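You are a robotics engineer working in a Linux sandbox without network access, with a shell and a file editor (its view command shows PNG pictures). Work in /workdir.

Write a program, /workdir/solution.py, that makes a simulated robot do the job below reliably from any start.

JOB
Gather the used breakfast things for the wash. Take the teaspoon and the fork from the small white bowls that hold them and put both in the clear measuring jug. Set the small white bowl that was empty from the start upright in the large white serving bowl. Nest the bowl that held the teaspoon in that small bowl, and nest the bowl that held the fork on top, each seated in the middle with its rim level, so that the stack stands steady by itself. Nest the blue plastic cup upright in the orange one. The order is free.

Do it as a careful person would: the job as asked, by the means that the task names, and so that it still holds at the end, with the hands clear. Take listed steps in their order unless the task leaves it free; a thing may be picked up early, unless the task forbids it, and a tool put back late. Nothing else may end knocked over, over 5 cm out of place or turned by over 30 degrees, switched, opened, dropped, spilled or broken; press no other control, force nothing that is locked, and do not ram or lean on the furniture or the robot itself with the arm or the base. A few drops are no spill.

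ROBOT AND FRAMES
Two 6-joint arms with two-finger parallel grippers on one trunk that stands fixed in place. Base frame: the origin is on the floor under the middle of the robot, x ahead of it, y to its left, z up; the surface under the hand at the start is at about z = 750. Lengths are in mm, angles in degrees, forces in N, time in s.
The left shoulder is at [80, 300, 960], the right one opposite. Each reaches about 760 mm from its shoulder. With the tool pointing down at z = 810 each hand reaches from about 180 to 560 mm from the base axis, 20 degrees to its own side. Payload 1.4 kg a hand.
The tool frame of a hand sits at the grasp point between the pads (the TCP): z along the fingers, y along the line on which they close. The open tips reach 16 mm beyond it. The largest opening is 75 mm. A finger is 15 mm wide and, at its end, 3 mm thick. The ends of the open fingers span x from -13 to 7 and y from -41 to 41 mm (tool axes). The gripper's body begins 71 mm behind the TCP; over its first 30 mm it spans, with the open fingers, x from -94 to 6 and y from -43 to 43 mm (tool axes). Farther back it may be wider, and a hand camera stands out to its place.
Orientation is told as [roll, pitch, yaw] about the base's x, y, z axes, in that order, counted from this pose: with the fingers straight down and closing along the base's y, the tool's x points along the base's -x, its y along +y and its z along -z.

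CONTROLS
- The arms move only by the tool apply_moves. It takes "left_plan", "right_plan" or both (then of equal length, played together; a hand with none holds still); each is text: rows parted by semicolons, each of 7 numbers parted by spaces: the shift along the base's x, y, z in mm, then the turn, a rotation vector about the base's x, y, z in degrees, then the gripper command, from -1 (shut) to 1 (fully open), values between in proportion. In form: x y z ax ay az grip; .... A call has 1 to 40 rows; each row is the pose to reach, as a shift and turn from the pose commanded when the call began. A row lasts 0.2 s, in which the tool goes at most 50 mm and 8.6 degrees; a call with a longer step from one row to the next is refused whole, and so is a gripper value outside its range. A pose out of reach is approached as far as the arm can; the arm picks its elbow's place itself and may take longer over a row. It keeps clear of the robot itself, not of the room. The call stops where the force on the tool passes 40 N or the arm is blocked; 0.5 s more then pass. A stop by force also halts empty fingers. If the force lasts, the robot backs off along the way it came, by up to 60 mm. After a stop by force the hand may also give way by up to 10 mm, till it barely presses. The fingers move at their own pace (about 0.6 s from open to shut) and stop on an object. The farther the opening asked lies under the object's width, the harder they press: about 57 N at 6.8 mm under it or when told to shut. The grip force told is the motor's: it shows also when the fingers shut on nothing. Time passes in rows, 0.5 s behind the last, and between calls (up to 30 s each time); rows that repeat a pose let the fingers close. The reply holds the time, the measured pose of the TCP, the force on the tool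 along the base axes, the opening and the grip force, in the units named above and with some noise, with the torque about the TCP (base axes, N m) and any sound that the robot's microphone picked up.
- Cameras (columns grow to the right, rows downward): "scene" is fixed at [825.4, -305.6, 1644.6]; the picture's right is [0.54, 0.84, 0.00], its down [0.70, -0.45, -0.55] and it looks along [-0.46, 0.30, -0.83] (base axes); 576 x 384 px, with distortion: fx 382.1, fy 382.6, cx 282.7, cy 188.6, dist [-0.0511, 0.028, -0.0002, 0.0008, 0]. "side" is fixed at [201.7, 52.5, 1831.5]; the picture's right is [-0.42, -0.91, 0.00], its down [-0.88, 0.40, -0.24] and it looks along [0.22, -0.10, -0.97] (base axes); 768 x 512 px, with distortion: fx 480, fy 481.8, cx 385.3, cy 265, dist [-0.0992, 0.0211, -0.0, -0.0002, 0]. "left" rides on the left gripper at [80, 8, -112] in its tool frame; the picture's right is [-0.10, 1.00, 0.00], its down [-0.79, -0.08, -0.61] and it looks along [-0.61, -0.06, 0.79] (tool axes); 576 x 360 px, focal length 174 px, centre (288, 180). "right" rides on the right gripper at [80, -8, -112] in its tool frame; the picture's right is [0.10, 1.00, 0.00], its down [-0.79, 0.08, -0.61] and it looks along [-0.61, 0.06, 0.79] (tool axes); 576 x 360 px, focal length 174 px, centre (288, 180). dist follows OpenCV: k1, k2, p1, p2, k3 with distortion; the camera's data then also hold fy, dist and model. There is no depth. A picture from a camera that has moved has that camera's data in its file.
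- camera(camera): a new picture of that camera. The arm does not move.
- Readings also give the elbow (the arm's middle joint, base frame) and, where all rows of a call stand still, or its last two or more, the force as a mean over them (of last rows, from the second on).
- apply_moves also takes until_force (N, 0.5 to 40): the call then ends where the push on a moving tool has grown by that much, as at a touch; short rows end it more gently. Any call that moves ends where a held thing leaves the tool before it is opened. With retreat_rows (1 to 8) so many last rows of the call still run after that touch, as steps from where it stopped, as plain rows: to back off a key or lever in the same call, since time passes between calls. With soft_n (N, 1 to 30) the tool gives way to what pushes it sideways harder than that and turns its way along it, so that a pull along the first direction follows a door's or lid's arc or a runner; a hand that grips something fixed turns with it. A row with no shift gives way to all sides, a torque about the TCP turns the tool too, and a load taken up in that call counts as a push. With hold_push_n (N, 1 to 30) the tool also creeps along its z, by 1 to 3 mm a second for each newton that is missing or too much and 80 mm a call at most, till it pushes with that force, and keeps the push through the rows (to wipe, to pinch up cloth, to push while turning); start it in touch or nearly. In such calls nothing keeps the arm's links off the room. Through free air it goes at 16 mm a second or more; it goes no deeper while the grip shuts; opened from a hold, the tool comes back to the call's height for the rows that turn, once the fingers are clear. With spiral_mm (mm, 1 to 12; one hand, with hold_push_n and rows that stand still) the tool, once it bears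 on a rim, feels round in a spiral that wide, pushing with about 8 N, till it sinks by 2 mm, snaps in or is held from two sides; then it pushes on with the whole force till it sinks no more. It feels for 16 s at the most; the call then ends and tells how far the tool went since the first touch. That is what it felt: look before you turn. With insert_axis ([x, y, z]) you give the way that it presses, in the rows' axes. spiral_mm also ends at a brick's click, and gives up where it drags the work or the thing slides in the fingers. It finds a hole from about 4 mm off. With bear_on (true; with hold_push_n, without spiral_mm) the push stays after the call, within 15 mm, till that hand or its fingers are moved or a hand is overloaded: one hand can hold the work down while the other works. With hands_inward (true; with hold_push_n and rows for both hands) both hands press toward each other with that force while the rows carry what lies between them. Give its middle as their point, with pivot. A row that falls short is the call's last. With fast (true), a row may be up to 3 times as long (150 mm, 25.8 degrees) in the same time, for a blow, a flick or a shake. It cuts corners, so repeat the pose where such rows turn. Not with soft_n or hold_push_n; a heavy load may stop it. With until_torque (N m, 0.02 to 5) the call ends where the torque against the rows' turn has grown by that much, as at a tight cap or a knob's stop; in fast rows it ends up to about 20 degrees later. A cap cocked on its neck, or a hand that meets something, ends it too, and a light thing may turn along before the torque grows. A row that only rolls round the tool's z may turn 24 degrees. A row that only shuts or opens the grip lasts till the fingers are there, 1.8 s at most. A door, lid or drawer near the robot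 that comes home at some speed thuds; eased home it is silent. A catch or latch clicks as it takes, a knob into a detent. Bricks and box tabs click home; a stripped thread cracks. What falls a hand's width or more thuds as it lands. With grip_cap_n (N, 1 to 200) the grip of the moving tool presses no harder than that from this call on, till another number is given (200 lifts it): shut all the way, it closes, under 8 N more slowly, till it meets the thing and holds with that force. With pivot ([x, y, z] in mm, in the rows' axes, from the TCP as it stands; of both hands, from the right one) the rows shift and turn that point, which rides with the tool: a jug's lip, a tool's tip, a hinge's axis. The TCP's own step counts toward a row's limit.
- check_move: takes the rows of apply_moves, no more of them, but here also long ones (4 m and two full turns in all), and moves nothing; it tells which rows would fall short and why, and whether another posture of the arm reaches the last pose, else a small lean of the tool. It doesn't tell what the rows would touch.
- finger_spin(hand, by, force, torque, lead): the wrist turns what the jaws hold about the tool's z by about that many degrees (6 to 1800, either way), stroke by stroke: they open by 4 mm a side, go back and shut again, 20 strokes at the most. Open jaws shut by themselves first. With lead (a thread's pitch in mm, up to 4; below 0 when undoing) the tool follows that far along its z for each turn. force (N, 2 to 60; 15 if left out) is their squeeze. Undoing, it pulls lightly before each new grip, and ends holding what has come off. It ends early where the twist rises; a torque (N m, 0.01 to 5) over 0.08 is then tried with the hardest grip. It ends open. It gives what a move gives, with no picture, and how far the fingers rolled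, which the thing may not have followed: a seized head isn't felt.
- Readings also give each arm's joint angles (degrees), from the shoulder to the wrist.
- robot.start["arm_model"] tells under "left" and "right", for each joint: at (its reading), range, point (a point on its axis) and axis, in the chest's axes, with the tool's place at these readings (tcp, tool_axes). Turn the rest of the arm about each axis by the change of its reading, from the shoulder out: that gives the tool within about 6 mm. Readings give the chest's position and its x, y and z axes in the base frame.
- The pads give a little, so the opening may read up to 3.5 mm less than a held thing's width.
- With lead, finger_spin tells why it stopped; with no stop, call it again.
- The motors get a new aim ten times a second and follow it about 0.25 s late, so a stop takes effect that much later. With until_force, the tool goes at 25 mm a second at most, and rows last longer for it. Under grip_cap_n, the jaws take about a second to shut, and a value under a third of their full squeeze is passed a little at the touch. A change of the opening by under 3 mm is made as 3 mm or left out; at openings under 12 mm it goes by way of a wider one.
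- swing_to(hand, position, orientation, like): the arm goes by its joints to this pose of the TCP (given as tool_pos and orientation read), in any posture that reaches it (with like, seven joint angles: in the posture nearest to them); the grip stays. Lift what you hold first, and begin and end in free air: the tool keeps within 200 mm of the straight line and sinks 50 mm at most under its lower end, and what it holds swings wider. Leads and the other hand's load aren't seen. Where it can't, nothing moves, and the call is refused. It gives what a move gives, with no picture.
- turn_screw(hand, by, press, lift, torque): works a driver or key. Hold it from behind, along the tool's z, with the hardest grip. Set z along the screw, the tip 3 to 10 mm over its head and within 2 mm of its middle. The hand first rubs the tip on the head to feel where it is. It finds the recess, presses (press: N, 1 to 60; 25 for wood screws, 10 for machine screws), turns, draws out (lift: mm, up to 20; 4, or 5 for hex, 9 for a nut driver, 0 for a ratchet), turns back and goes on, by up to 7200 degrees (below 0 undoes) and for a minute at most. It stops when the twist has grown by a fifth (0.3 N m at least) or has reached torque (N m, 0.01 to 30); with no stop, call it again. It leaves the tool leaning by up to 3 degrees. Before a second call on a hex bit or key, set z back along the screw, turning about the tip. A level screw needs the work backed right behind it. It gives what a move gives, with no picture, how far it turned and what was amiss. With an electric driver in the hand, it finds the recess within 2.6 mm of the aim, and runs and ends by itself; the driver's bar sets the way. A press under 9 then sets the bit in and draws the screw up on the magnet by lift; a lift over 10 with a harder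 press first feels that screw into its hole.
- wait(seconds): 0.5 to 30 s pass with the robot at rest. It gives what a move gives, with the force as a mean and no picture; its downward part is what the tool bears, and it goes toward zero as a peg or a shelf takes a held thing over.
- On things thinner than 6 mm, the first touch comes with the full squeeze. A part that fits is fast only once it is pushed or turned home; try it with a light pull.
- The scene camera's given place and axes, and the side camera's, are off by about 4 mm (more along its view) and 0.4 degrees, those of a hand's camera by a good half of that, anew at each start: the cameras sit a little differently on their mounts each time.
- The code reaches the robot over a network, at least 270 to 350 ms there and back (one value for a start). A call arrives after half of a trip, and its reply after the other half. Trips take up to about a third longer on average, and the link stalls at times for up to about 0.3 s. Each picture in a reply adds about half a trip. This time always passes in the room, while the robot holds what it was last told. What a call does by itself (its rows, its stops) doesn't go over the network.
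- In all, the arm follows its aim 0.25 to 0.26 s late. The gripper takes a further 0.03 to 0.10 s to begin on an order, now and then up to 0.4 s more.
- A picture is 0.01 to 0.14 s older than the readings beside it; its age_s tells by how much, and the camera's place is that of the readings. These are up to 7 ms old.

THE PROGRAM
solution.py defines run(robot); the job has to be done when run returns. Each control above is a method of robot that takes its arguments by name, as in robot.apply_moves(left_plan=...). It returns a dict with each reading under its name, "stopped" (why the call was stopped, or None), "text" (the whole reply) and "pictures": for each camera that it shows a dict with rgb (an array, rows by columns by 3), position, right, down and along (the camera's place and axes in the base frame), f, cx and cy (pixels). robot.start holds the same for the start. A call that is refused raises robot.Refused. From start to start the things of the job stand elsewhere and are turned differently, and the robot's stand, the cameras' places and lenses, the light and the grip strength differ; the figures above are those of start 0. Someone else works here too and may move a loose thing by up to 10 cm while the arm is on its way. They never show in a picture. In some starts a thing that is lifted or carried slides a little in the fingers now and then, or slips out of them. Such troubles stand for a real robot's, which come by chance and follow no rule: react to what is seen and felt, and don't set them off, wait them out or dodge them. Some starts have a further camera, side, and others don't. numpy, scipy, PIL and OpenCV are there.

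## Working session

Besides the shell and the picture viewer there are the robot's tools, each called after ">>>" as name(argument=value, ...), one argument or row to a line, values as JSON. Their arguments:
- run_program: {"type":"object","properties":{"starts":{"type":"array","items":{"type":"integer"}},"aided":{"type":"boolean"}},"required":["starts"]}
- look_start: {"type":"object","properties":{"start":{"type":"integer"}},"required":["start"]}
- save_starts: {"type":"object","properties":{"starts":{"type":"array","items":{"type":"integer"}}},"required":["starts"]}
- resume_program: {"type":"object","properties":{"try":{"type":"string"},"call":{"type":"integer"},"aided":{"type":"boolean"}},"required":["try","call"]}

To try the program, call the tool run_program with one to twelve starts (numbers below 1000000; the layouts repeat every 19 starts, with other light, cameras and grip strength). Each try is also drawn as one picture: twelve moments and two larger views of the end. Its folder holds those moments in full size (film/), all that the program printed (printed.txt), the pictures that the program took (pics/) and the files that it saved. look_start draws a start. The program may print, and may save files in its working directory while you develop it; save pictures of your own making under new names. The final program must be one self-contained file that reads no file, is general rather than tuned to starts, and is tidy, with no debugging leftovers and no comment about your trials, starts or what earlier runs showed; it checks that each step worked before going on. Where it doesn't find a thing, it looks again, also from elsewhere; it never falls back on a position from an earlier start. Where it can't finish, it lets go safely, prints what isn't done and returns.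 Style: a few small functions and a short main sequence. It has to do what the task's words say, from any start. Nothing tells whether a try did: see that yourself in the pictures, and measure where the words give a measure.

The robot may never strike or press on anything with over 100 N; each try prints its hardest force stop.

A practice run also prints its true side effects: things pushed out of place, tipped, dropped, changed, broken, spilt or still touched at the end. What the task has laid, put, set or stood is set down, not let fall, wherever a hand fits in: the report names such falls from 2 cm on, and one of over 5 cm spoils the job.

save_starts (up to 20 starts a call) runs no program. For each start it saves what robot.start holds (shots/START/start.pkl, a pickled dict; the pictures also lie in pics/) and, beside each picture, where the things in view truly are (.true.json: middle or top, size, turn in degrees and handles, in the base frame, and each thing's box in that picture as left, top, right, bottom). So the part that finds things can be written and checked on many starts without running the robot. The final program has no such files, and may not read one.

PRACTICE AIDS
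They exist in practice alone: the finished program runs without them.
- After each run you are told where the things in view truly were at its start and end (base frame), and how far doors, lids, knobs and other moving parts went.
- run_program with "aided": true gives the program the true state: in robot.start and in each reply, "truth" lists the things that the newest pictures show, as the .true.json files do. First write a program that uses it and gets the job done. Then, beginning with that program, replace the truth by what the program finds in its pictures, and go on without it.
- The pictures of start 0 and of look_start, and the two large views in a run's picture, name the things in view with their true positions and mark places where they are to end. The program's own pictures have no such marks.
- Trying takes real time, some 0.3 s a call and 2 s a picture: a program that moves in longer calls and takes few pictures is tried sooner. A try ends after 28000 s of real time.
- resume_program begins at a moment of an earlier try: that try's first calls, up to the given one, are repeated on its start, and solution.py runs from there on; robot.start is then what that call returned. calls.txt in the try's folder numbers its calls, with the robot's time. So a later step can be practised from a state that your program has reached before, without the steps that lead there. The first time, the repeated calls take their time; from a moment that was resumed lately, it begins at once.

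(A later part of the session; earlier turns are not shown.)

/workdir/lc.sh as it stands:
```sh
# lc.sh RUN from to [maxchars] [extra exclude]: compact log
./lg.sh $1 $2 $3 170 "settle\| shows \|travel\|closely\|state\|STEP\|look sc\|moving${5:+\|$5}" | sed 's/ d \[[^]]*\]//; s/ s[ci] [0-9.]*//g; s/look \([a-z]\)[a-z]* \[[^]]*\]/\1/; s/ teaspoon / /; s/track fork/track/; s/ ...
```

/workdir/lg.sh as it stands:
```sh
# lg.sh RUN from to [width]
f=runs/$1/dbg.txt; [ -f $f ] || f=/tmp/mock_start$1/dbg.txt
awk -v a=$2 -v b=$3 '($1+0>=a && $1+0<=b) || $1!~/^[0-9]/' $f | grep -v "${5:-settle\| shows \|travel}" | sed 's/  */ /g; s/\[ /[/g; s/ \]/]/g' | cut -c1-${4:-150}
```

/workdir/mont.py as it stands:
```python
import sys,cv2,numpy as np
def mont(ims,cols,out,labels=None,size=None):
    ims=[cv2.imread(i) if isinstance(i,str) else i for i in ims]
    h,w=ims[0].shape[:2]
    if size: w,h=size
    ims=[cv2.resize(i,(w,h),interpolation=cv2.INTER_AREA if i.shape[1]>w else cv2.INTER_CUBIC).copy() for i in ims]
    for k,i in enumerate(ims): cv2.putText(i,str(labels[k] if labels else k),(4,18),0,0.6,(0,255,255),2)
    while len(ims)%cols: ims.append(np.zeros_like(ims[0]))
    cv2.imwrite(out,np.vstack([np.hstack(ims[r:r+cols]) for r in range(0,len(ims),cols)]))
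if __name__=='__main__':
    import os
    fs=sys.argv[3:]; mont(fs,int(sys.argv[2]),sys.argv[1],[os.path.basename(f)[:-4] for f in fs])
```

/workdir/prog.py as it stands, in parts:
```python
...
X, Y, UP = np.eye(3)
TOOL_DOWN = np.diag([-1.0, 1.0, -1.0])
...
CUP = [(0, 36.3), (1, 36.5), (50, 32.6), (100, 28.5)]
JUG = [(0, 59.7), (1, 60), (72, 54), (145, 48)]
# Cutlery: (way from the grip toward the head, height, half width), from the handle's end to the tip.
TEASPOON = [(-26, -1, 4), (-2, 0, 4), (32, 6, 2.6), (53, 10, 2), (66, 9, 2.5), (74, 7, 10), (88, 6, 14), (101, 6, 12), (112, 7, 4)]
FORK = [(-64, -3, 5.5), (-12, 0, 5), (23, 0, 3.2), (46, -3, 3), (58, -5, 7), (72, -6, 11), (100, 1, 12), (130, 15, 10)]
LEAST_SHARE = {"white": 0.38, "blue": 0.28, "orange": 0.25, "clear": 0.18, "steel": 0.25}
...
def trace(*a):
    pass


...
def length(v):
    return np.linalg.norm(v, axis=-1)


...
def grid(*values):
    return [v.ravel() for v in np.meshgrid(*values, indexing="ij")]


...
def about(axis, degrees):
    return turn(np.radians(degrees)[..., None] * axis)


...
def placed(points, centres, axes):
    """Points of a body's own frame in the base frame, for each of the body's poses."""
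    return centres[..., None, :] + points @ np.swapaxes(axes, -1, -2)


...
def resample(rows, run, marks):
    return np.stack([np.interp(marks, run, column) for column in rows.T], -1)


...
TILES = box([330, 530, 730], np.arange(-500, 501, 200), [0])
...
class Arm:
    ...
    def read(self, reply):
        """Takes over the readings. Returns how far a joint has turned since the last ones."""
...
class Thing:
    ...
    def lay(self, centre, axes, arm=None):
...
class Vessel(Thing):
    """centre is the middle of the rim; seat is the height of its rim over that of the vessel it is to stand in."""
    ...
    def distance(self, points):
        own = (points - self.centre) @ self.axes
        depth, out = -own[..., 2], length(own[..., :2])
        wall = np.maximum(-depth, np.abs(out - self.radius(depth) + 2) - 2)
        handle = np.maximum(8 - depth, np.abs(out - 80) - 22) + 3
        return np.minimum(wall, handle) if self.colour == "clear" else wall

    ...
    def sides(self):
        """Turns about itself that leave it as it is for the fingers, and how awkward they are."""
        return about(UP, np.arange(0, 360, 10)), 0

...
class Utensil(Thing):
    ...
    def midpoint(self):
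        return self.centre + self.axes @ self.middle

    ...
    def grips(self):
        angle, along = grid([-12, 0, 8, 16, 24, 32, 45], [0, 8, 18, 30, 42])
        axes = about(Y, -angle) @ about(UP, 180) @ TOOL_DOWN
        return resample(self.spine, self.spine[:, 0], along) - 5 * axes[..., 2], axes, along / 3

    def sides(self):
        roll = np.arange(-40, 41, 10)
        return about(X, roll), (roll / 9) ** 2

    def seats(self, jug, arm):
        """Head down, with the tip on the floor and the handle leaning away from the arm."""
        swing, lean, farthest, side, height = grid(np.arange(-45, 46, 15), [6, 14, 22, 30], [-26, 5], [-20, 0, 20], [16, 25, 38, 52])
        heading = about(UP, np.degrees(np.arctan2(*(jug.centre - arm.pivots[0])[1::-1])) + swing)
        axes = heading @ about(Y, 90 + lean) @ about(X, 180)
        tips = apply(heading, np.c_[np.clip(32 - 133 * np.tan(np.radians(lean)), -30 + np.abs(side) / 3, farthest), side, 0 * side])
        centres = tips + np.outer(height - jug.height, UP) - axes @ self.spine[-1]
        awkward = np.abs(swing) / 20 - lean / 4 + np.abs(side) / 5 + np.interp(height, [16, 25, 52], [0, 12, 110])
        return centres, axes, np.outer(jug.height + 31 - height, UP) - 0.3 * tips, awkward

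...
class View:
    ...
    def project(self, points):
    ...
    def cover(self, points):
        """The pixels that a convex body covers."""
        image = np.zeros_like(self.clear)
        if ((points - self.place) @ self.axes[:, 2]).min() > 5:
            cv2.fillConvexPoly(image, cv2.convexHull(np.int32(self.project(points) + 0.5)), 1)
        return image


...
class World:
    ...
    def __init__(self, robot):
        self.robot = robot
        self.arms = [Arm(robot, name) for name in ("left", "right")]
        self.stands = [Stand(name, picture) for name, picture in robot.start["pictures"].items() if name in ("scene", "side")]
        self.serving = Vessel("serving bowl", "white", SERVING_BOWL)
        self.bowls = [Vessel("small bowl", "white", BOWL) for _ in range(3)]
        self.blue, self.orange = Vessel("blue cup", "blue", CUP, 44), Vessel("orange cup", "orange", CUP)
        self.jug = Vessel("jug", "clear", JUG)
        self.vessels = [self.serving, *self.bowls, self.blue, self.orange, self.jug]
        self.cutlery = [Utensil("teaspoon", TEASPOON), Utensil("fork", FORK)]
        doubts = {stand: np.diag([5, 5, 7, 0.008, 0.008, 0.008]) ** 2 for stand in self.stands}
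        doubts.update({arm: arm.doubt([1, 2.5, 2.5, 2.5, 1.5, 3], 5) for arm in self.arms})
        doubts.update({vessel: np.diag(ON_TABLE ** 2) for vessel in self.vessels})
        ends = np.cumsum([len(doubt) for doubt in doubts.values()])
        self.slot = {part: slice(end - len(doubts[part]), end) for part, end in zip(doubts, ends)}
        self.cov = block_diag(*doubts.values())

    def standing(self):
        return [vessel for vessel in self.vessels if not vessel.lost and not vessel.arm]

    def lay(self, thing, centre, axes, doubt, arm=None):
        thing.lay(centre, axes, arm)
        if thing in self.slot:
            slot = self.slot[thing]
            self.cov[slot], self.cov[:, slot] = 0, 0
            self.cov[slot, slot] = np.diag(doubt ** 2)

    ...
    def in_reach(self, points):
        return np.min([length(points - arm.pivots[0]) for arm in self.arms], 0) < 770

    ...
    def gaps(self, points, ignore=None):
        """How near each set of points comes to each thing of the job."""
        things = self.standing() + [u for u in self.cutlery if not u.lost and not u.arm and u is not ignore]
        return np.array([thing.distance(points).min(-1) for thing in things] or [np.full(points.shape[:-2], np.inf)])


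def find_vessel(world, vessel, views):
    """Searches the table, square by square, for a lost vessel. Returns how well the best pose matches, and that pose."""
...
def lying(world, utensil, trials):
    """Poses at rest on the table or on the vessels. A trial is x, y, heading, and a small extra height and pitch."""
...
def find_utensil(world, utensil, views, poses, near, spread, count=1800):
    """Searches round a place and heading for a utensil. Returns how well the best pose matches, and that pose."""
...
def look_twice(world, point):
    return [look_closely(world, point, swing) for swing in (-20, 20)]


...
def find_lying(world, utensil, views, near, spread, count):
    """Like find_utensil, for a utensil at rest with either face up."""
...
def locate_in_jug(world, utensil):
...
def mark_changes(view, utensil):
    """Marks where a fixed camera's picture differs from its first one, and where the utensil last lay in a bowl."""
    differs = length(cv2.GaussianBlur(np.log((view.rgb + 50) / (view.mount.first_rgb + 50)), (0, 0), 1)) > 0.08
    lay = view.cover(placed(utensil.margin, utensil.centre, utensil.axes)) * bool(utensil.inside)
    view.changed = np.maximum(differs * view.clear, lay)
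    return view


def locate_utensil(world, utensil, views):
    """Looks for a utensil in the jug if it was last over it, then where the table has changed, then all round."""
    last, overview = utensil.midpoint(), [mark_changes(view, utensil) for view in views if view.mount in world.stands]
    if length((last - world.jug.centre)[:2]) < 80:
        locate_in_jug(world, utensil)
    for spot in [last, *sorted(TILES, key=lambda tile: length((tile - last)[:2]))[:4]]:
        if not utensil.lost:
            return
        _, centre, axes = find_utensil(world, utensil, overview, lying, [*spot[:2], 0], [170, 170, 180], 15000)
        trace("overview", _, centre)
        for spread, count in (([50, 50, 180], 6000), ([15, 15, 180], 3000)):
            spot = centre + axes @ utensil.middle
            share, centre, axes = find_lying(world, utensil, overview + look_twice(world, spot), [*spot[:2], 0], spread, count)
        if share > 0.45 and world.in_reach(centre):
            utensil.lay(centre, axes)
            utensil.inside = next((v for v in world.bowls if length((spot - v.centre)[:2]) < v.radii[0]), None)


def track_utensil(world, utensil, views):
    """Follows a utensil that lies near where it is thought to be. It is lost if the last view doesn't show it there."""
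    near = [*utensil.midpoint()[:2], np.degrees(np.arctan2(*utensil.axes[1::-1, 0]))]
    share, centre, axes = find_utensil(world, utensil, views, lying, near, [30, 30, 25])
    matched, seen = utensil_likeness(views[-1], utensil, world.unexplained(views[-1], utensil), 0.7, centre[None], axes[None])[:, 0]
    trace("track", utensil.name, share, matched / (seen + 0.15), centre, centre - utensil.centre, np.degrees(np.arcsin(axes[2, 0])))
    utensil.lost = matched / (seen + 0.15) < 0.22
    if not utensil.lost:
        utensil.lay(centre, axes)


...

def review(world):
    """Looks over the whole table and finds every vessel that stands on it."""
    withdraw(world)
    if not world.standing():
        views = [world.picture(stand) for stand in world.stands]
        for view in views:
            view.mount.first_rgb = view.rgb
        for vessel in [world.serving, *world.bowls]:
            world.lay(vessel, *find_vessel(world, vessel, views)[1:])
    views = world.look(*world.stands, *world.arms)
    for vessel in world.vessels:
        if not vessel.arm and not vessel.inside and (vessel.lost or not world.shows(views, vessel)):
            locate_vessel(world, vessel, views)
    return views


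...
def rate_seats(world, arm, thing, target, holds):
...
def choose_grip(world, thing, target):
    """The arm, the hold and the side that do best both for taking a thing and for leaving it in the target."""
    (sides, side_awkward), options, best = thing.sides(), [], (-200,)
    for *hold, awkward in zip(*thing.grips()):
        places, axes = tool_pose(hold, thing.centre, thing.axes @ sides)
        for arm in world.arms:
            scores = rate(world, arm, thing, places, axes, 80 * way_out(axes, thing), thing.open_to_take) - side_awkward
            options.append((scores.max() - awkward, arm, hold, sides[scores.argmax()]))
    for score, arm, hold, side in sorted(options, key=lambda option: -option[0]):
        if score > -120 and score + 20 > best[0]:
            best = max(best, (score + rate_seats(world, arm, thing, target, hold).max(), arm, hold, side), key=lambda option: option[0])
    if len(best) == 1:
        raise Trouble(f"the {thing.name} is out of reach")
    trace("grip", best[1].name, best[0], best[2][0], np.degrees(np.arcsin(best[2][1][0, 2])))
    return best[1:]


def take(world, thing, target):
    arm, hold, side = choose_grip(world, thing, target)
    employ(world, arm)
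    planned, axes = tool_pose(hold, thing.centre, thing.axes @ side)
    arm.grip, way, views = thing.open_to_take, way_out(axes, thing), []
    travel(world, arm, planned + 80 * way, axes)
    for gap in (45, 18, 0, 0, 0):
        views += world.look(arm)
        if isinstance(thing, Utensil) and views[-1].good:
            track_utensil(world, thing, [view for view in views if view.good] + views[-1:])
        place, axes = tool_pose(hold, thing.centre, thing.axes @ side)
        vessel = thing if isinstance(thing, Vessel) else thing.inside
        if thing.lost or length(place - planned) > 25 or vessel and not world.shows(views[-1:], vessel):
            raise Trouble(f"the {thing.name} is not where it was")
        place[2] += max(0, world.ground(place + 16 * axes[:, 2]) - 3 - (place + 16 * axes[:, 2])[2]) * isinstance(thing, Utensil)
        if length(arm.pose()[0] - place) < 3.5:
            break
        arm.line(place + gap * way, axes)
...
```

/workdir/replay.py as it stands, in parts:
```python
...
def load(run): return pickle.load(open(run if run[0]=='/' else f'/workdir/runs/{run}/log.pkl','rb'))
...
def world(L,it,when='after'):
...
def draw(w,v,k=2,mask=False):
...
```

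>>> run_program(
  starts=[51,52,53,54,55,56],
  aided=true,
)

```text
start 51: the program ran to its end; ended at 307 s after 167 calls; force stops 0; side effects: none; picture: runs/028_start51/film.png
truly, at the start (base frame, mm): teaspoon middle [330.0, -71.0, 814.0], turned -90.0 degrees; measuring jug middle [494.0, -94.0, 822.0], turned 80.0 degrees; fork middle [350.0, -280.0, 828.0], turned -90.0 degrees; cereal bowl middle [330.0, 140.0, 784.0], turned -90.0 degrees; serving bowl middle [550.0, 150.0, 800.0], turned -90.0 degrees; cereal bowl middle [330.0, -70.0, 784.0], turned -90.0 degrees; cereal bowl top [330.0, 140.0, 758.0], turned -90.0 degrees; cereal bowl middle [350.0, -280.0, 784.0], turned -90.0 degrees; bowl top [330.0, -70.0, 758.0], turned -90.0 degrees; plastic cup middle [581.0, -390.0, 800.0], turned -116.0 degrees; plastic cup middle [498.0, -270.0, 800.0], turned 40.0 degrees; tumbler middle [560.0, -575.0, 796.0], turned -90.0 degrees; hanging loop middle [704.0, -104.0, 753.0]; microfibre cloth middle [665.0, -36.0, 768.0], its own corners [[556.0, -4.0, 755.0], [665.0, -40.0, 753.0], [713.0, -77.0, 753.0], [667.0, -40.0, 791.0]], 31% lying open; tumbler middle [572.0, -668.0, 796.0], turned -90.0 degrees; large soup plate middle [834.0, -276.0, 777.0], turned 40.0 degrees
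truly, at the end (base frame, mm): teaspoon middle [330.0, -71.0, 814.0], turned -90.0 degrees; measuring jug middle [494.0, -94.0, 822.0], turned 80.0 degrees; fork middle [350.0, -280.0, 828.0], turned -90.0 degrees; cereal bowl middle [330.0, 140.0, 784.0], turned -90.0 degrees; serving bowl middle [550.0, 150.0, 800.0], turned -90.0 degrees; cereal bowl middle [330.0, -70.0, 784.0], turned -90.0 degrees; cereal bowl top [330.0, 140.0, 758.0], turned -90.0 degrees; cereal bowl middle [350.0, -280.0, 784.0], turned -90.0 degrees; bowl top [330.0, -70.0, 758.0], turned -90.0 degrees; plastic cup middle [500.0, -269.0, 846.0], turned -100.0 degrees; plastic beaker top [500.0, -269.0, 754.0], turned 40.0 degrees; plastic cup middle [500.0, -269.0, 800.0], turned 40.0 degrees
Not done: the teaspoon's bowl into the empty bowl.
Not done: the fork's bowl into the teaspoon's bowl.
calls 167 BAD 0 stops 0 | 77  blue cup is not in the fingers 92  blue cup is not where it was

start 52: the program ran to its end; ended at 251 s after 144 calls; force stops 0; side effects: none; picture: runs/028_start52/film.png
truly, at the start (base frame, mm): teaspoon middle [430.0, -21.0, 814.0], turned -90.0 degrees; measuring jug middle [605.0, -87.0, 822.0], turned -88.0 degrees; fork middle [450.0, -230.0, 828.0], turned -90.0 degrees; cereal bowl middle [430.0, 190.0, 784.0], turned -90.0 degrees; serving bowl middle [650.0, 200.0, 800.0], turned -90.0 degrees; cereal bowl middle [430.0, -20.0, 784.0], turned -90.0 degrees; cereal bowl top [430.0, 190.0, 758.0], turned -90.0 degrees; cereal bowl middle [450.0, -230.0, 784.0], turned -90.0 degrees; bowl top [430.0, -20.0, 758.0], turned -90.0 degrees; plastic cup middle [622.0, -251.0, 800.0], turned 93.0 degrees; plastic beaker top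 [719.0, -242.0, 754.0], turned -180.0 degrees; plastic cup middle [719.0, -242.0, 800.0], turned -180.0 degrees; tumbler middle [660.0, -525.0, 796.0], turned -90.0 degrees; tumbler middle [672.0, -618.0, 796.0], turned -90.0 degrees
truly, at the end (base frame, mm): teaspoon middle [430.0, -21.0, 814.0], turned -90.0 degrees; measuring jug middle [605.0, -87.0, 822.0], turned -88.0 degrees; fork middle [450.0, -230.0, 828.0], turned -90.0 degrees; cereal bowl middle [430.0, 190.0, 784.0], turned -90.0 degrees; serving bowl middle [650.0, 200.0, 800.0], turned -90.0 degrees; cereal bowl middle [430.0, -20.0, 784.0], turned -90.0 degrees; cereal bowl top [430.0, 190.0, 758.0], turned -90.0 degrees; cereal bowl middle [450.0, -230.0, 784.0], turned -90.0 degrees; bowl top [430.0, -20.0, 758.0], turned -90.0 degrees; plastic cup middle [721.0, -243.0, 844.0], turned 58.0 degrees; plastic beaker top [721.0, -243.0, 754.0], turned -176.0 degrees
Not done: the teaspoon's bowl into the empty bowl.
Not done: the fork's bowl into the teaspoon's bowl.
calls 144 BAD 0 stops 0 | 73  blue cup is not in the fingers

start 53: the program ran to its end; ended at 533 s after 311 calls; force stops 0; side effects: glass was pushed out of place; picture: runs/028_start53/film.png
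truly, at the start (base frame, mm): teaspoon middle [430.0, 79.0, 814.0], turned -90.0 degrees; measuring jug middle [581.0, 54.0, 822.0], turned 91.0 degrees; fork middle [450.0, -130.0, 828.0], turned -90.0 degrees; cereal bowl middle [430.0, 290.0, 784.0], turned -90.0 degrees; serving bowl middle [650.0, 300.0, 800.0], turned -90.0 degrees; cereal bowl middle [430.0, 80.0, 784.0], turned -90.0 degrees; cereal bowl top [430.0, 290.0, 758.0], turned -90.0 degrees; cereal bowl middle [450.0, -130.0, 784.0], turned -90.0 degrees; bowl top [430.0, 80.0, 758.0], turned -90.0 degrees; plastic cup middle [655.0, -310.0, 800.0], turned 22.0 degrees; plastic beaker top [656.0, -207.0, 754.0], turned 94.0 degrees; plastic cup middle [656.0, -207.0, 800.0], turned 94.0 degrees; tumbler middle [660.0, -425.0, 796.0], turned -90.0 degrees; tumbler middle [672.0, -518.0, 796.0], turned -90.0 degrees; microfibre cloth middle [765.0, 114.0, 768.0], its own corners [[656.0, 146.0, 755.0], [765.0, 110.0, 753.0], [813.0, 73.0, 753.0], [767.0, 110.0, 791.0]], 31% lying open
truly, at the end (base frame, mm): teaspoon middle [406.0, 340.0, 803.0], turned -84.0 degrees; measuring jug middle [581.0, 54.0, 822.0], turned 91.0 degrees; fork middle [450.0, -130.0, 828.0], turned -90.0 degrees; cereal bowl middle [402.0, 352.0, 784.0], turned -90.0 degrees; serving bowl middle [650.0, 300.0, 800.0], turned -90.0 degrees; cereal bowl middle [430.0, 81.0, 784.0], turned -90.0 degrees; cereal bowl top [402.0, 352.0, 758.0], turned -90.0 degrees; cereal bowl middle [450.0, -130.0, 784.0], turned -90.0 degrees; bowl top [430.0, 81.0, 758.0], turned -90.0 degrees; plastic cup middle [657.0, -201.0, 844.0], turned 1.0 degrees; plastic beaker top [657.0, -201.0, 754.0], turned 106.0 degrees; tumbler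 middle [614.0, -263.0, 796.0], turned -106.0 degrees
Not done: the teaspoon into the jug.
Not done: the empty bowl into the serving bowl.
Not done: the teaspoon's bowl into the empty bowl.
Not done: the fork's bowl into the teaspoon's bowl.
calls 311 BAD 9 stops 1 | 76  teaspoon is not in the fingers 100  teaspoon is out of reach 105  teaspoon is out of reach 108  teaspoon is out of reach 111  teaspoon is out of reach 114  teaspoon is out of reach 146  blue cup is not in the fingers 199 TROUBLE stopped in row 5 (right han

start 54: the program ran to its end; ended at 325 s after 164 calls; force stops 0; side effects: none; picture: runs/028_start54/film.png
truly, at the start (base frame, mm): teaspoon middle [430.0, 79.0, 814.0], turned -90.0 degrees; measuring jug middle [610.0, 5.0, 822.0], turned -90.0 degrees; fork middle [450.0, -130.0, 828.0], turned -90.0 degrees; cereal bowl middle [430.0, 290.0, 784.0], turned -90.0 degrees; serving bowl middle [650.0, 300.0, 800.0], turned -90.0 degrees; cereal bowl middle [430.0, 80.0, 784.0], turned -90.0 degrees; cereal bowl top [430.0, 290.0, 758.0], turned -90.0 degrees; cereal bowl middle [450.0, -130.0, 784.0], turned -90.0 degrees; bowl top [430.0, 80.0, 758.0], turned -90.0 degrees; plastic cup middle [702.0, -280.0, 800.0], turned -138.0 degrees; plastic beaker top [690.0, -132.0, 754.0], turned -89.0 degrees; tumbler middle [660.0, -425.0, 796.0], turned -90.0 degrees; plastic cup middle [690.0, -132.0, 800.0], turned -89.0 degrees; tumbler middle [672.0, -518.0, 796.0], turned -90.0 degrees; microfibre cloth middle [765.0, 114.0, 768.0], its own corners [[656.0, 146.0, 755.0], [765.0, 110.0, 753.0], [813.0, 73.0, 753.0], [767.0, 110.0, 791.0]], 31% lying open
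truly, at the end (base frame, mm): teaspoon middle [430.0, 79.0, 814.0], turned -90.0 degrees; measuring jug middle [610.0, 5.0, 822.0], turned -90.0 degrees; fork middle [619.0, 28.0, 836.0], turned -148.0 degrees; cereal bowl middle [430.0, 290.0, 784.0], turned -90.0 degrees; serving bowl middle [650.0, 300.0, 800.0], turned -90.0 degrees; cereal bowl middle [430.0, 80.0, 784.0], turned -90.0 degrees; cereal bowl top [430.0, 290.0, 758.0], turned -90.0 degrees; cereal bowl middle [450.0, -130.0, 784.0], turned -90.0 degrees; bowl top [430.0, 80.0, 758.0], turned -90.0 degrees; plastic cup middle [702.0, -280.0, 800.0], turned -138.0 degrees; plastic beaker top [690.0, -132.0, 754.0], turned -89.0 degrees
Not done: the teaspoon's bowl into the empty bowl.
Not done: the fork's bowl into the teaspoon's bowl.
calls 164 BAD 0 stops 0 | 74  fork is not in the fingers

start 55: the program ran to its end; ended at 244 s after 120 calls; force stops 0; side effects: none; picture: runs/028_start55/film.png
truly, at the start (base frame, mm): teaspoon middle [430.0, -21.0, 814.0], turned -90.0 degrees; measuring jug middle [644.0, -113.0, 822.0], turned -10.0 degrees; fork middle [450.0, -230.0, 828.0], turned -90.0 degrees; cereal bowl middle [430.0, 190.0, 784.0], turned -90.0 degrees; serving bowl middle [650.0, 200.0, 800.0], turned -90.0 degrees; cereal bowl middle [430.0, -20.0, 784.0], turned -90.0 degrees; cereal bowl top [430.0, 190.0, 758.0], turned -90.0 degrees; cereal bowl middle [450.0, -230.0, 784.0], turned -90.0 degrees; bowl top [430.0, -20.0, 758.0], turned -90.0 degrees; plastic cup middle [620.0, -382.0, 800.0], turned 42.0 degrees; plastic beaker top [713.0, -256.0, 754.0], turned 170.0 degrees; plastic cup middle [713.0, -256.0, 800.0], turned 170.0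 degrees; tumbler middle [660.0, -525.0, 796.0], turned -90.0 degrees; tumbler middle [672.0, -618.0, 796.0], turned -90.0 degrees
truly, at the end (base frame, mm): teaspoon middle [506.0, 83.0, 757.0], turned -76.0 degrees; measuring jug middle [644.0, -113.0, 822.0], turned -10.0 degrees; fork middle [450.0, -230.0, 828.0], turned -90.0 degrees; cereal bowl middle [430.0, 190.0, 784.0], turned -90.0 degrees; serving bowl middle [650.0, 200.0, 800.0], turned -90.0 degrees; cereal bowl middle [430.0, -19.0, 784.0], turned -92.0 degrees; cereal bowl top [430.0, 190.0, 758.0], turned -90.0 degrees; cereal bowl middle [450.0, -230.0, 784.0], turned -90.0 degrees; bowl top [430.0, -19.0, 758.0], turned -92.0 degrees; plastic cup middle [620.0, -382.0, 800.0], turned 42.0 degrees; plastic beaker top [713.0, -256.0, 754.0], turned 170.0 degrees
Not done: the teaspoon into the jug.
Not done: the fork's bowl into the teaspoon's bowl.
calls 120 BAD 0 stops 0 | 71  teaspoon is not in the fingers 88  teaspoon is out of reach 93  teaspoon is out of reach 96  teaspoon is out of reach 99  teaspoon is out of reach 102  teaspoon is out of reach 105  teaspoon is out of reach 108  teaspoon is out of reach 111  teaspoon is ou

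start 56: the program ran to its end; ended at 311 s after 158 calls; force stops 0; side effects: none; picture: runs/028_start56/film.png
truly, at the start (base frame, mm): teaspoon middle [430.0, 79.0, 814.0], turned -90.0 degrees; measuring jug middle [610.0, 5.0, 822.0], turned -90.0 degrees; fork middle [450.0, -130.0, 828.0], turned -90.0 degrees; cereal bowl middle [430.0, 290.0, 784.0], turned -90.0 degrees; serving bowl middle [650.0, 300.0, 800.0], turned -90.0 degrees; cereal bowl middle [430.0, 80.0, 784.0], turned -90.0 degrees; cereal bowl top [430.0, 290.0, 758.0], turned -90.0 degrees; cereal bowl middle [450.0, -130.0, 784.0], turned -90.0 degrees; bowl top [430.0, 80.0, 758.0], turned -90.0 degrees; plastic cup middle [609.0, -140.0, 800.0], turned -81.0 degrees; plastic beaker top [671.0, -248.0, 754.0], turned -106.0 degrees; plastic cup middle [671.0, -248.0, 800.0], turned -106.0 degrees; tumbler middle [660.0, -425.0, 796.0], turned -90.0 degrees; tumbler middle [672.0, -518.0, 796.0], turned -90.0 degrees; microfibre cloth middle [765.0, 114.0, 768.0], its own corners [[656.0, 146.0, 755.0], [765.0, 110.0, 753.0], [813.0, 73.0, 753.0], [767.0, 110.0, 791.0]], 31% lying open
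truly, at the end (base frame, mm): teaspoon middle [430.0, 79.0, 814.0], turned -90.0 degrees; measuring jug middle [610.0, 5.0, 822.0], turned -90.0 degrees; fork middle [617.0, 32.0, 836.0], turned -144.0 degrees; cereal bowl middle [430.0, 290.0, 784.0], turned -90.0 degrees; serving bowl middle [650.0, 300.0, 800.0], turned -90.0 degrees; cereal bowl middle [430.0, 80.0, 784.0], turned -90.0 degrees; cereal bowl top [430.0, 290.0, 758.0], turned -90.0 degrees; cereal bowl middle [450.0, -130.0, 784.0], turned -90.0 degrees; bowl top [430.0, 80.0, 758.0], turned -90.0 degrees; plastic cup middle [609.0, -140.0, 800.0], turned -81.0 degrees; plastic beaker top [671.0, -248.0, 754.0], turned -106.0 degrees
Not done: the teaspoon's bowl into the empty bowl.
Not done: the fork's bowl into the teaspoon's bowl.
calls 158 BAD 0 stops 0 | 75  fork is not in the fingers
```

```bash
cd /workdir; ./lc.sh 028_start51 74 130 1800; ./lc.sh 028_start52 70 100 900; ./lc.sh 028_start53 76 101 900; ./lc.sh 028_start53 143 300 4200; ./lc.sh 028_start55 70 90 700
```

```text
74 TEXT heard: thud;77 !! blue cup is not in the fingers;80 T plast[605,-353,800] y-105 t0 z750;83 found blue cup 0.60 [606 -356 850] [0. 0. 1.] [591 -353 997];86 found blue cup 0.61 [606 -356 850] [0. 0. 1.] [605 -355 850];86 grip right 19.2 [36.4 2.4 2.] -4.7;91 to 45 [-0.1 -0.9 -2.8];92 T plast[613,-426,800] y-105 t0 z750;92 !! blue cup is not where it was;102 found blue cup 0.62 [614 -428 850] [0. 0. 1.] [605 -355 850];105 found blue cup 0.58 [614 -428 850] [0. 0. 1.] [614 -428 850];105 grip right 15.2 [36.3 3.1 0.8] -4.3;110 to 45 [-0.2 -0.7 1.8];113 to 18 [0. 0.5 -1.3];116 to 0 [-0.6 1.7 -1.7];117 at [-0.8 1.5 -1.7];121 T plast[614,-423,848] y-100 t2 z796;123 r o 3.5 0.67 h0.96 h0.94 h0.98;123 lifted 0.97 [-3.5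 3.7 -1.6] 2.5;125 seat 12 15.9;128 T plast[499,-273,926] y-100 t0 z876;129 T plast[498,-273,926] y-100 t0 z876;

73 !! blue cup is not in the fingers;76 T plast[627,-247,800] y98 t0 z750;78 found blue cup 0.56 [626 -244 850] [0. 0. 1.] [622 -248 976];81 found blue cup 0.58 [626 -244 850] [0. 0. 1.] [625 -245 850];81 grip right -54.1 [35.8 0.7 -4.1] -2.8;86 to 45 [-0.8 -1.7 1.9];89 to 18 [-1.2 1.5 -0.5];92 to 0 [-1.1 0.5 -3.4];95 to 0 [3.2 0.8 3.7];98 to 0 [-0.6 -1.1 0.8];98 at [-0.6 -1.1 0.8];

76 !! is not in the fingers;83 T teasp[406,340,803] y-84 t25 z770 cerea[402,352,784] y-90 t0 z750 cerea[430,81,784] y-90 t0 z750;85 found empty bowl 0.68 [402 344 817] [0. 0. 1.] [431 285 817];88 found empty bowl 0.68 [402 348 817] [0. 0. 1.] [402 346 817];88 overview 0.59 [504 270 833];94 faces 0.46 [426 322 773] 0.44 [421 275 819];100 faces 0.45 [404 310 772] 0.46 [413 351 773];100 !! is out of reach;

146 !! blue cup is not in the fingers;149 T plast[638,-338,800] y21 t0 z750;151 found blue cup 0.63 [638 -344 850] [0. 0. 1.] [628 -341 1004];154 found blue cup 0.64 [638 -344 850] [0. 0. 1.] [636 -342 850];154 grip right -3.9 [36. -2.5 -2.3] -3.3;159 to 45 [1.8 1.2 1.8];162 to 18 [-0.5 1.5 1.6];165 to 0 [0. -1.3 -1.1];166 at [-0.6 -0.7 -0.1];170 T plast[623,-336,825] y19 t11 z768;171 r o 6.4 0.80 h0.92 h0.83;171 lifted 0.92 [-3.6 -4.7 -0.2] 10.1;173 seat 28 15.4;176 T plast[652,-204,917] y14 t2 z866;181 T plast[656,-207,915] y14 t1 z864;182 r o 6.4 0.82 h0.88 h0.69;182 off 68.0 [1. 0.4 2.6];185 T plast[663,-210,901] y13 t2 z850 plast[658,-209,801] y95 t3 z749;186 T plast[663,-211,901] y13 t2 z850 plast[658,-209,801] y95 t2 z749;186 look ri BAD [658 -250 947] o 6.4 0.37 h0.92 h0.75;186 off 41.0 [5.2 -5. 14.7];189 T plast[664,-212,900] y14 t3 z848 plast[657,-210,801] y96 t3 z749;190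 look ri BAD [658 -248 945] o 6.4 0.43 h0.92 h0.76;190 off 41.0 [5.1 -3.8 13.4];193 T plast[663,-207,901] y14 t2 z850 plast[657,-207,800] y96 t0 z750;194 r o 6.4 0.79 h0.86 h0.81;194 off 41.0 [6.2 0.3 13.1];197 T plast[688,-206,902] y13 t9 z847 plast[661,-208,802] y95 t4 z748;198 look ri BAD [677 -245 943] o 6.1 0.30 h0.87 h0.86;198 off 12 [24.5 -0.6 40.];199 STOP stopped in row 5 (right hand): the arm was blocked (hand on something outside); the commanded pose is now the measured one;199 TROUBLE stopped in row 5 (right hand): the arm was blocked (hand on something outside); the commanded pose is now the measured one;206 T plast[261,-319,1031] y33 t17 z970;208 seat 27 13.7;211 T plast[653,-202,909] y5 t2 z857 plast[658,-205,800] y94 t0 z750;216 T plast[659,-205,912] y4 t1 z861;217 r o 6.1 0.67 h0.83 h0.89;217 off 68.0 [0.2 -0. -1.5];220 T plast[670,-213,904] y5 t4 z852 plast[665,-210,804] y94 t10 z746;221 T plast[664,-210,804] y95 t10 z746;221 look ri BAD [658 -250 948] o 6.1 0.18 h0.87 h0.81;221 off 41.0 [8.9 -7.1 16.5];224 T plast[667,-210,903] y5 t3 z850 plast[661,-210,803] y96 t8 z747;225 look ri BAD [655 -246 947] o 6.1 0.27 h0.93 h0.73;225 off 41.0 [6. -3.8 14.9];228 T plast[665,-207,903] y5 t2 z852 plast[661,-208,803] y95 t6 z747;229 look ri BAD [654 -245 946] o 6.1 0.17 h0.92 h0.75;229 off 41.0 [3.9 -3.1 14.3];229 !! blue cup does not go down into the orange cup;236 T plast[254,-317,1026] y34 t18 z965;238 T plast[254,-316,1026] y34 t18 z965;238 seat 27 10.6;241 T plast[658,-201,916] y7 t2 z864 plast[659,-203,800] y95 t0 z750;246 T plast[653,-205,906] y6 t1 z855;247 r o 6.1 0.69 h0.79 h0.70;247 off 68.0 [-5.6 -2. -7.3];250 T plast[656,-202,913] y7 t1 z862;251 r o 6.1 0.70 h0.77 h0.77;251 off 68.0 [-1.7 1.3 -0.7];254 T plast[668,-205,900] y4 t3 z849 plast[659,-199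,800] y95 t0 z750;255 r o 6.1 0.77 h0.76 h0.86;255 off 41.0 [5.9 -3.5 13.2];258 T plast[667,-204,900] y6 t2 z848 plast[660,-199,800] y95 t0 z750;259 r o 6.1 0.72 h0.78 h0.80;259 off 41.0 [6.2 -3. 12.8];262 T plast[668,-204,900] y5 t2 z848 plast[660,-198,800] y95 t0 z750;263 r o 6.1 0.70 h0.78 h0.81;263 off 41.0 [6.5 -3.4 12.7];266 T plast[651,-194,845] y5 t3 z793 plast[650,-193,801] y110 t2 z749;267 look ri BAD [644 -235 889] o 6.1 0.43 h0.58 h0.86;267 off 12 [-7.8 5.1 -13.8];270 T plast[652,-195,846] y2 t6 z792 plast[648,-193,802] y107 t6 z748;271 look ri BAD [647 -236 891] o 6.1 0.36 h0.51 h0.82;271 off 12 [-5.4 5.2 -10.4];274 T plast[650,-200,847] y2 t6 z793 plast[645,-200,803] y107 t6 z748;275 look ri BAD [648 -243 893] o 6.1 0.37 h0.58 h0.78;275 off 12 [-5.1 -1.6 -8.3];278 T plast[660,-201,846] y1 t4 z793 plast[657,-201,802] y106 t4 z749;279 r o 6.1 0.71 h0.77 h0.65;279 off -2 [3.6 -0.4 4.];287 T plast[657,-201,844] y1 t0 z794 plast[657,-201,800] y106 t0 z750;288 end [-0.2 0.1 46.] [0.7 -0.];296 !! is out of reach;299 !! is out of reach;

71 !! is not in the fingers;74 T teasp[506,83,757] y-76 t18 z746 cerea[430,-19,784] y-92 t0 z750;76 overview 0.56 [487 124 753];82 faces 0.61 [487 125 752] 0.62 [487 122 755];88 faces 0.61 [486 122 751] 0.62 [487 122 754];88 !! is out of reach;
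```

```bash
cd /workdir; python3 - <<'E'
from replay import *
import json,glob
L=load('028_start53'); ims=[]
for c in (97,100):
    it=min(L['items'],key=lambda it:abs(it['call']-c)); w,views=world(L,it); v=views[0]
    im=np.uint8(np.clip(cv2.imdecode(it['views'][0]['pic']['rgb'],1)[...,::-1],0,255))
    p=v.project(np.array([402,352,800.])).astype(int)
    ims.append(cv2.resize(im[max(0,p[1]-70):p[1]+70,p[0]-70:p[0]+70],(500,500),interpolation=cv2.INTER_CUBIC))
print([t for t in it['views'][0]['truth'] if t['name'] in('teaspoon',)])
it=min(L['items'],key=lambda it:abs(it['call']-171)); w,views=world(L,it)
ims.append(cv2.resize(draw(w,views[0],1)[:,108:468],(500,500)))
cv2.imwrite('viz/j41.png',np.hstack(ims))
for f in glob.glob('shots/15/pics/*scene.true.json'): print([t for t in json.load(open(f))['things'] if t['name']=='tumbler'])
E
```

```text
[{'name': 'teaspoon', 'centre': [406.0, 340.0, 803.0], 'size': [140.0, 29.0, 14.0], 'yaw': -84.0, 'tilt': 25, 'foot_top_z': [770.0, 836.0], 'handles': [[404.0, 358.0, 796.0]]}]
[{'name': 'tumbler', 'centre': [660.0, -425.0, 796.0], 'size': [80.0, 78.0, 92.0], 'yaw': -90.0, 'tilt': 0, 'foot_top_z': [750.0, 842.0], 'box': [211, 327, 248, 366]}, {'name': 'tumbler', 'centre': [672.0, -518.0, 796.0], 'size': [80.0, 78.0, 92.0], 'yaw': -90.0, 'tilt': 0, 'foot_top_z': [750.0, 842.0], 'box': [185, 366, 226, 388]}]
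```

View /workdir/viz/j41.png

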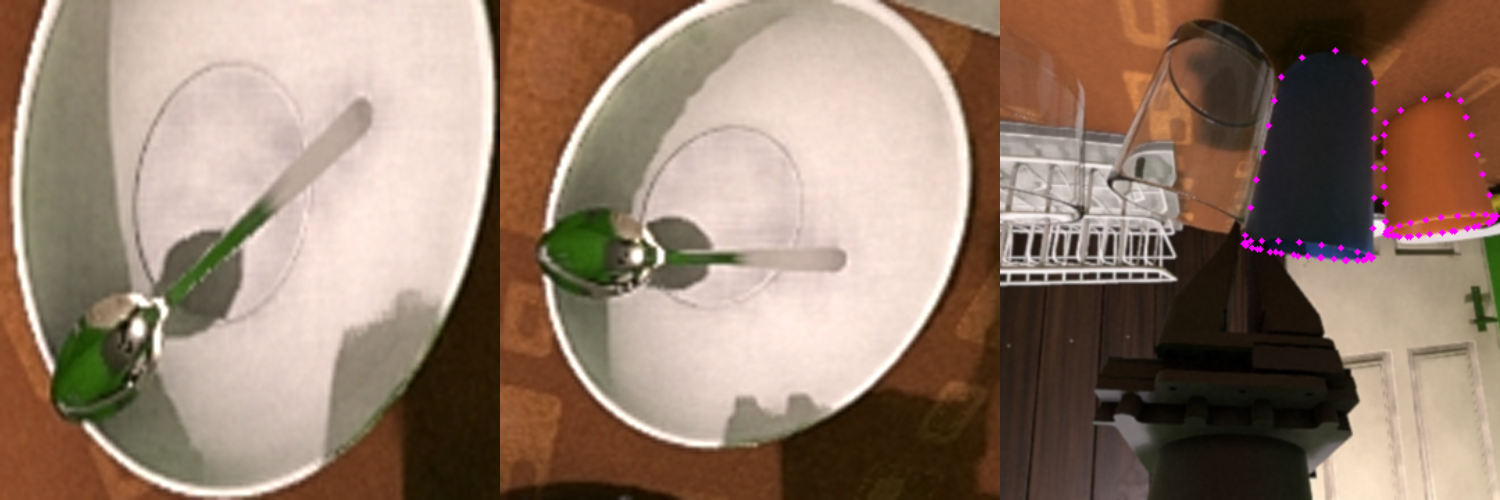

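```bash
cd /workdir; cat > an52.py <<'E'
from replay import *
import glob,re,sys,json
GL=[(0,39.5),(1,40),(46,36),(92,32)]
for d in sorted(glob.glob('runs/02[678]_start*'))[int(sys.argv[1])::2]:
    run=d.split('/')[1]; L=load(run); st=int(run.split('start')[1])
    T={tuple(t['centre'][:2]) for f in glob.glob(f'shots/{st%19}/pics/*.true.json') for t in json.load(open(f))['things'] if t['name']=='tumbler'}
    it=[it for it in L['items'] if len(it['views'])>2][1]; w,views=world(L,it); out=[]
    for k in range(3):
        g=P.Vessel('glass','clear',GL); s,c,ax,db=P.find_vessel(w,g,views); g.lay(c,ax); w.vessels.append(g)
        out.append(f"{s:.2f} {c[:2].astype(int)} e{min(np.hypot(*(np.array(list(T))-c[:2]).T)):.0f}")
    print(run,len(views),' | '.join(out),'cup',f"{min(np.hypot(*(np.array(list(T))-w.blue.centre[:2]).T)):.0f}",flush=True)
E
(OMP_NUM_THREADS=1 python3 an52.py 0 > a.txt 2>&1 &  OMP_NUM_THREADS=1 python3 an52.py 1 > b.txt 2>&1; wait); sort a.txt b.txt
```

```text
026_start36 4 0.29 [ 666 -524] e6 | 0.18 [ 678 -604] e15 | 0.17 [754 -16] e518 cup 148
026_start40 3 0.30 [ 606 -476] e4 | 0.21 [734   8] e499 | 0.21 [ 618 -568] e4 cup 172
026_start41 3 0.22 [ 614 -472] e5 | 0.19 [ 622 -564] e4 | 0.18 [518  80] e563 cup 197
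026_start44 3 0.24 [ 602 -572] e9 | 0.20 [626 352] e927 | 0.18 [ 790 -448] e220 cup 130
026_start46 3 0.25 [ 566 -572] e7 | 0.19 [466 -88] e496 | 0.18 [ 250 -228] e465 cup 176
026_start49 3 0.23 [ 650 -528] e10 | 0.17 [ 678 -292] e234 | 0.17 [454 388] e936 cup 120
027_start42 4 0.33 [ 614 -472] e5 | 0.29 [ 630 -568] e8 | 0.18 [734  20] e510 cup 221
027_start43 3 0.24 [ 662 -432] e7 | 0.19 [ 566 -120] e319 | 0.18 [674 504] e929 cup 195
027_start45 4 0.31 [ 606 -420] e6 | 0.30 [ 622 -512] e6 | 0.23 [694  84] e516 cup 188
027_start47 3 0.20 [ 658 -424] e2 | 0.18 [714 100] e528 | 0.18 [418 428] e887 cup 165
027_start48 4 0.29 [ 610 -572] e3 | 0.16 [298  20] e672 | 0.16 [ 610 -336] e239 cup 262
027_start50 3 0.27 [ 662 -520] e5 | 0.18 [782 -48] e492 | 0.19 [718   0] e528 cup 296
028_start51 4 0.32 [ 558 -576] e2 | 0.21 [ 242 -216] e480 | 0.18 [578 368] e943 cup 185
028_start52 3 0.27 [ 658 -524] e2 | 0.17 [310  -8] e624 | 0.18 [314 180] e785 cup 279
028_start53 3 0.29 [ 658 -428] e4 | 0.18 [322 308] e807 | 0.18 [722  44] e473 cup 110
028_start54 4 0.32 [ 658 -420] e5 | 0.26 [ 670 -512] e6 | 0.21 [746  80] e512 cup 155
028_start55 3 0.23 [ 654 -524] e6 | 0.20 [690 -48] e478 | 0.19 [314  24] e649 cup 152
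028_start56 3 0.26 [ 658 -424] e2 | 0.22 [718 100] e528 | 0.18 [ 670 -516] e3 cup 289
```

```bash
cd /workdir; python3 - <<'E'
s=open('prog.py').read()
def rep(a,b,n=1):
    global s
    assert s.count(a)==n,(s.count(a),a); s=s.replace(a,b)
rep('''JUG = [(0, 59.7), (1, 60), (72, 54), (145, 48)]
''','''JUG = [(0, 59.7), (1, 60), (72, 54), (145, 48)]
GLASS = [(0, 39.5), (1, 40), (46, 36), (92, 32)]
''')
rep('''np.minimum(wall, handle) if self.colour == "clear" else wall''','''np.minimum(wall, handle) if self.name == "jug" else wall''')
rep('''        self.jug = Vessel("jug", "clear", JUG)
''','''        self.jug, self.glass = Vessel("jug", "clear", JUG), Vessel("glass", "clear", GLASS)
''')
rep('''        """How near each set of points comes to each thing of the job."""
        things = self.standing() + [u for u in self.cutlery if not u.lost and not u.arm and u is not ignore]
''','''        """How near each set of points comes to each known thing."""
        things = self.standing() + [t for t in [*self.cutlery, self.glass] if not t.lost and not t.arm and t is not ignore]
''')
rep('''    review(world)
    found = {}
''','''    share, centre, axes, _ = find_vessel(world, world.glass, review(world))
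    world.glass.lay(centre, axes)
    world.glass.lost, found = share < LEAST_SHARE["clear"], {}
    trace("glass", share, centre)
''')
rep('''        angle, along = grid([-12, 0, 8, 16, 24, 32, 45], [0, 8, 18, 30, 42])
        axes = about(Y, -angle) @ about(UP, 180) @ TOOL_DOWN
        return resample(self.spine, self.spine[:, 0], along) - 5 * axes[..., 2], axes, along / 3
''','''        angle, along, facing = grid([-12, 0, 8, 16, 24, 32, 45], [0, 8, 18, 32, 48], [180, 0])
        axes = about(Y, -angle) @ about(UP, facing) @ TOOL_DOWN
        return resample(self.spine, self.spine[:, 0], along) - 5 * axes[..., 2], axes, along / 3 + 40 * (facing == 0)
''')
rep('''[-20, 0, 20], [16, 25, 38, 52])''','''[-20, 0, 20], [16, 25, 38, 54, 75])''')
rep('''np.interp(height, [16, 25, 52], [0, 12, 110])''','''np.interp(height, [16, 25, 54, 75], [0, 12, 115, 150])''')
a=s.index('def locate_utensil('); b=s.index('def track_utensil(')
s=s[:a]+'''def locate_utensil(world, utensil, views):
    """Looks for a utensil in the jug if it was last over it, then where the table has changed, round about."""
    last, overview = utensil.midpoint(), [mark_changes(view, utensil) for view in views if view.mount in world.stands]
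    if length((last - world.jug.centre)[:2]) < 80:
        locate_in_jug(world, utensil)
    for spot in [last, last, *sorted(TILES, key=lambda tile: length((tile - last)[:2]))[:4]]:
        if not utensil.lost:
            return
        _, centre, axes = find_utensil(world, utensil, overview, lying, [*spot[:2], 0], [170, 170, 180], 15000)
        trace("overview", _, centre)
        for spread, count in (([60, 60, 180], 8000), ([25, 25, 180], 4000)):
            spot = centre + axes @ utensil.middle
            close = look_twice(world, spot)
            share, centre, axes = find_lying(world, utensil, overview + close, [*spot[:2], 0], spread, count)
        if share > 0.45 and world.in_reach(centre):
            utensil.lay(centre, axes)
            track_utensil(world, utensil, close, 0.3)
            utensil.inside = next((v for v in world.bowls if length((spot - v.centre)[:2]) < v.radii[0]), None)
        for view in overview:
            view.changed *= 1 - view.cover(placed(utensil.margin, centre, axes))


'''+s[b:]
rep('''def track_utensil(world, utensil, views):''','''def track_utensil(world, utensil, views, least):''')
rep('''matched / (seen + 0.15) < 0.22''','''matched / (seen + 0.15) < least''')
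rep('''[view for view in views if view.good] + views[-1:])''','''[view for view in views if view.good] + views[-1:], 0.22)''')
rep('''options, best = thing.sides(), [], (-200,)''','''options, best = thing.sides(), [], (-260,)''')
open('prog.py','w').write(s)
E
cat > an53.py <<'E'
# grips for dropped utensils in logged situations
from replay import *
import time,sys
P.trace=lambda *a: print('   ',*a)
for run,call,k,mid,yaw in (('028_start55',93,0,(506,83),104),('027_start45',98,1,(529,-64),119),('028_start53',105,0,(406,340),-84),('027_start47',150,0,(421,284),86),('027_start43',156,0,(437,77),97),('026_start44',109,0,(380,-71),-90),('026_start44',44,1,(400,-280),-90))[int(sys.argv[1])::2]:
    L=load(run); it=min((it for it in L['items'] if (len(it['views'])>2)),key=lambda it:abs(it['call']-call)); w,views=world(L,it); u=w.cutlery[k]
    if run[:3]!='026': yaw=yaw+180*(yaw>0)
    c,ax=P.lying(w,u,np.array([[*mid,yaw,0,0.]])); u.lay(c[0],ax[0]); print(run,u.name,u.centre,np.degrees(np.arcsin(u.axes[2,0])).round())
    t=time.time()
    try:
        arm,hold,side=P.choose_grip(w,u,w.jug); sc=P.rate_seats(w,arm,u,w.jug,hold); print('    facing',hold[1][0,0].round(1),'h',[16,25,38,54,75][sc.argmax()%5],sc.max().round(),f'{time.time()-t:.0f}s')
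    except P.Trouble as e: print('   ',e)
E
(OMP_NUM_THREADS=1 python3 an53.py 0 > a.txt 2>&1 &  OMP_NUM_THREADS=1 python3 an53.py 1 > b.txt 2>&1; wait); cat a.txt b.txt
```

```text
028_start55 teaspoon [495.6 124.7 750.9] -3.0
    the teaspoon is out of reach
028_start53 teaspoon [401.6 382.2 793.4] 9.0
    grip left -10.721065296187172 [7.3 0.  6.7] 8.0
    facing 1.0 h 25 -8.0 9s
027_start43 teaspoon [431.9 118.6 813.2] -13.0
    grip left -52.400432195927806 [-1.4  0.   5.2] 16.0
    facing 1.0 h 25 -38.0 16s
026_start44 fork [ 400.  -247.   818.9] -1.0
    grip right 26.191986802524674 [6.  0.  4.6] 24.000000000000004
    facing 0.9 h 16 17.0 6s
027_start45 fork [513.  -35.1 755.3] 1.0
    the fork is out of reach
027_start47 teaspoon [424.  326.6 798.4] 6.0
    grip left -7.245015271481066 [-0.7  0.   5.3] 8.0
    facing 1.0 h 25 -6.0 10s
026_start44 teaspoon [380.  -28.2 801.2] 5.0
    grip right -16.976265533117086 [-0.7  0.   5.3] 8.0
    facing 1.0 h 25 -12.0 10s
```

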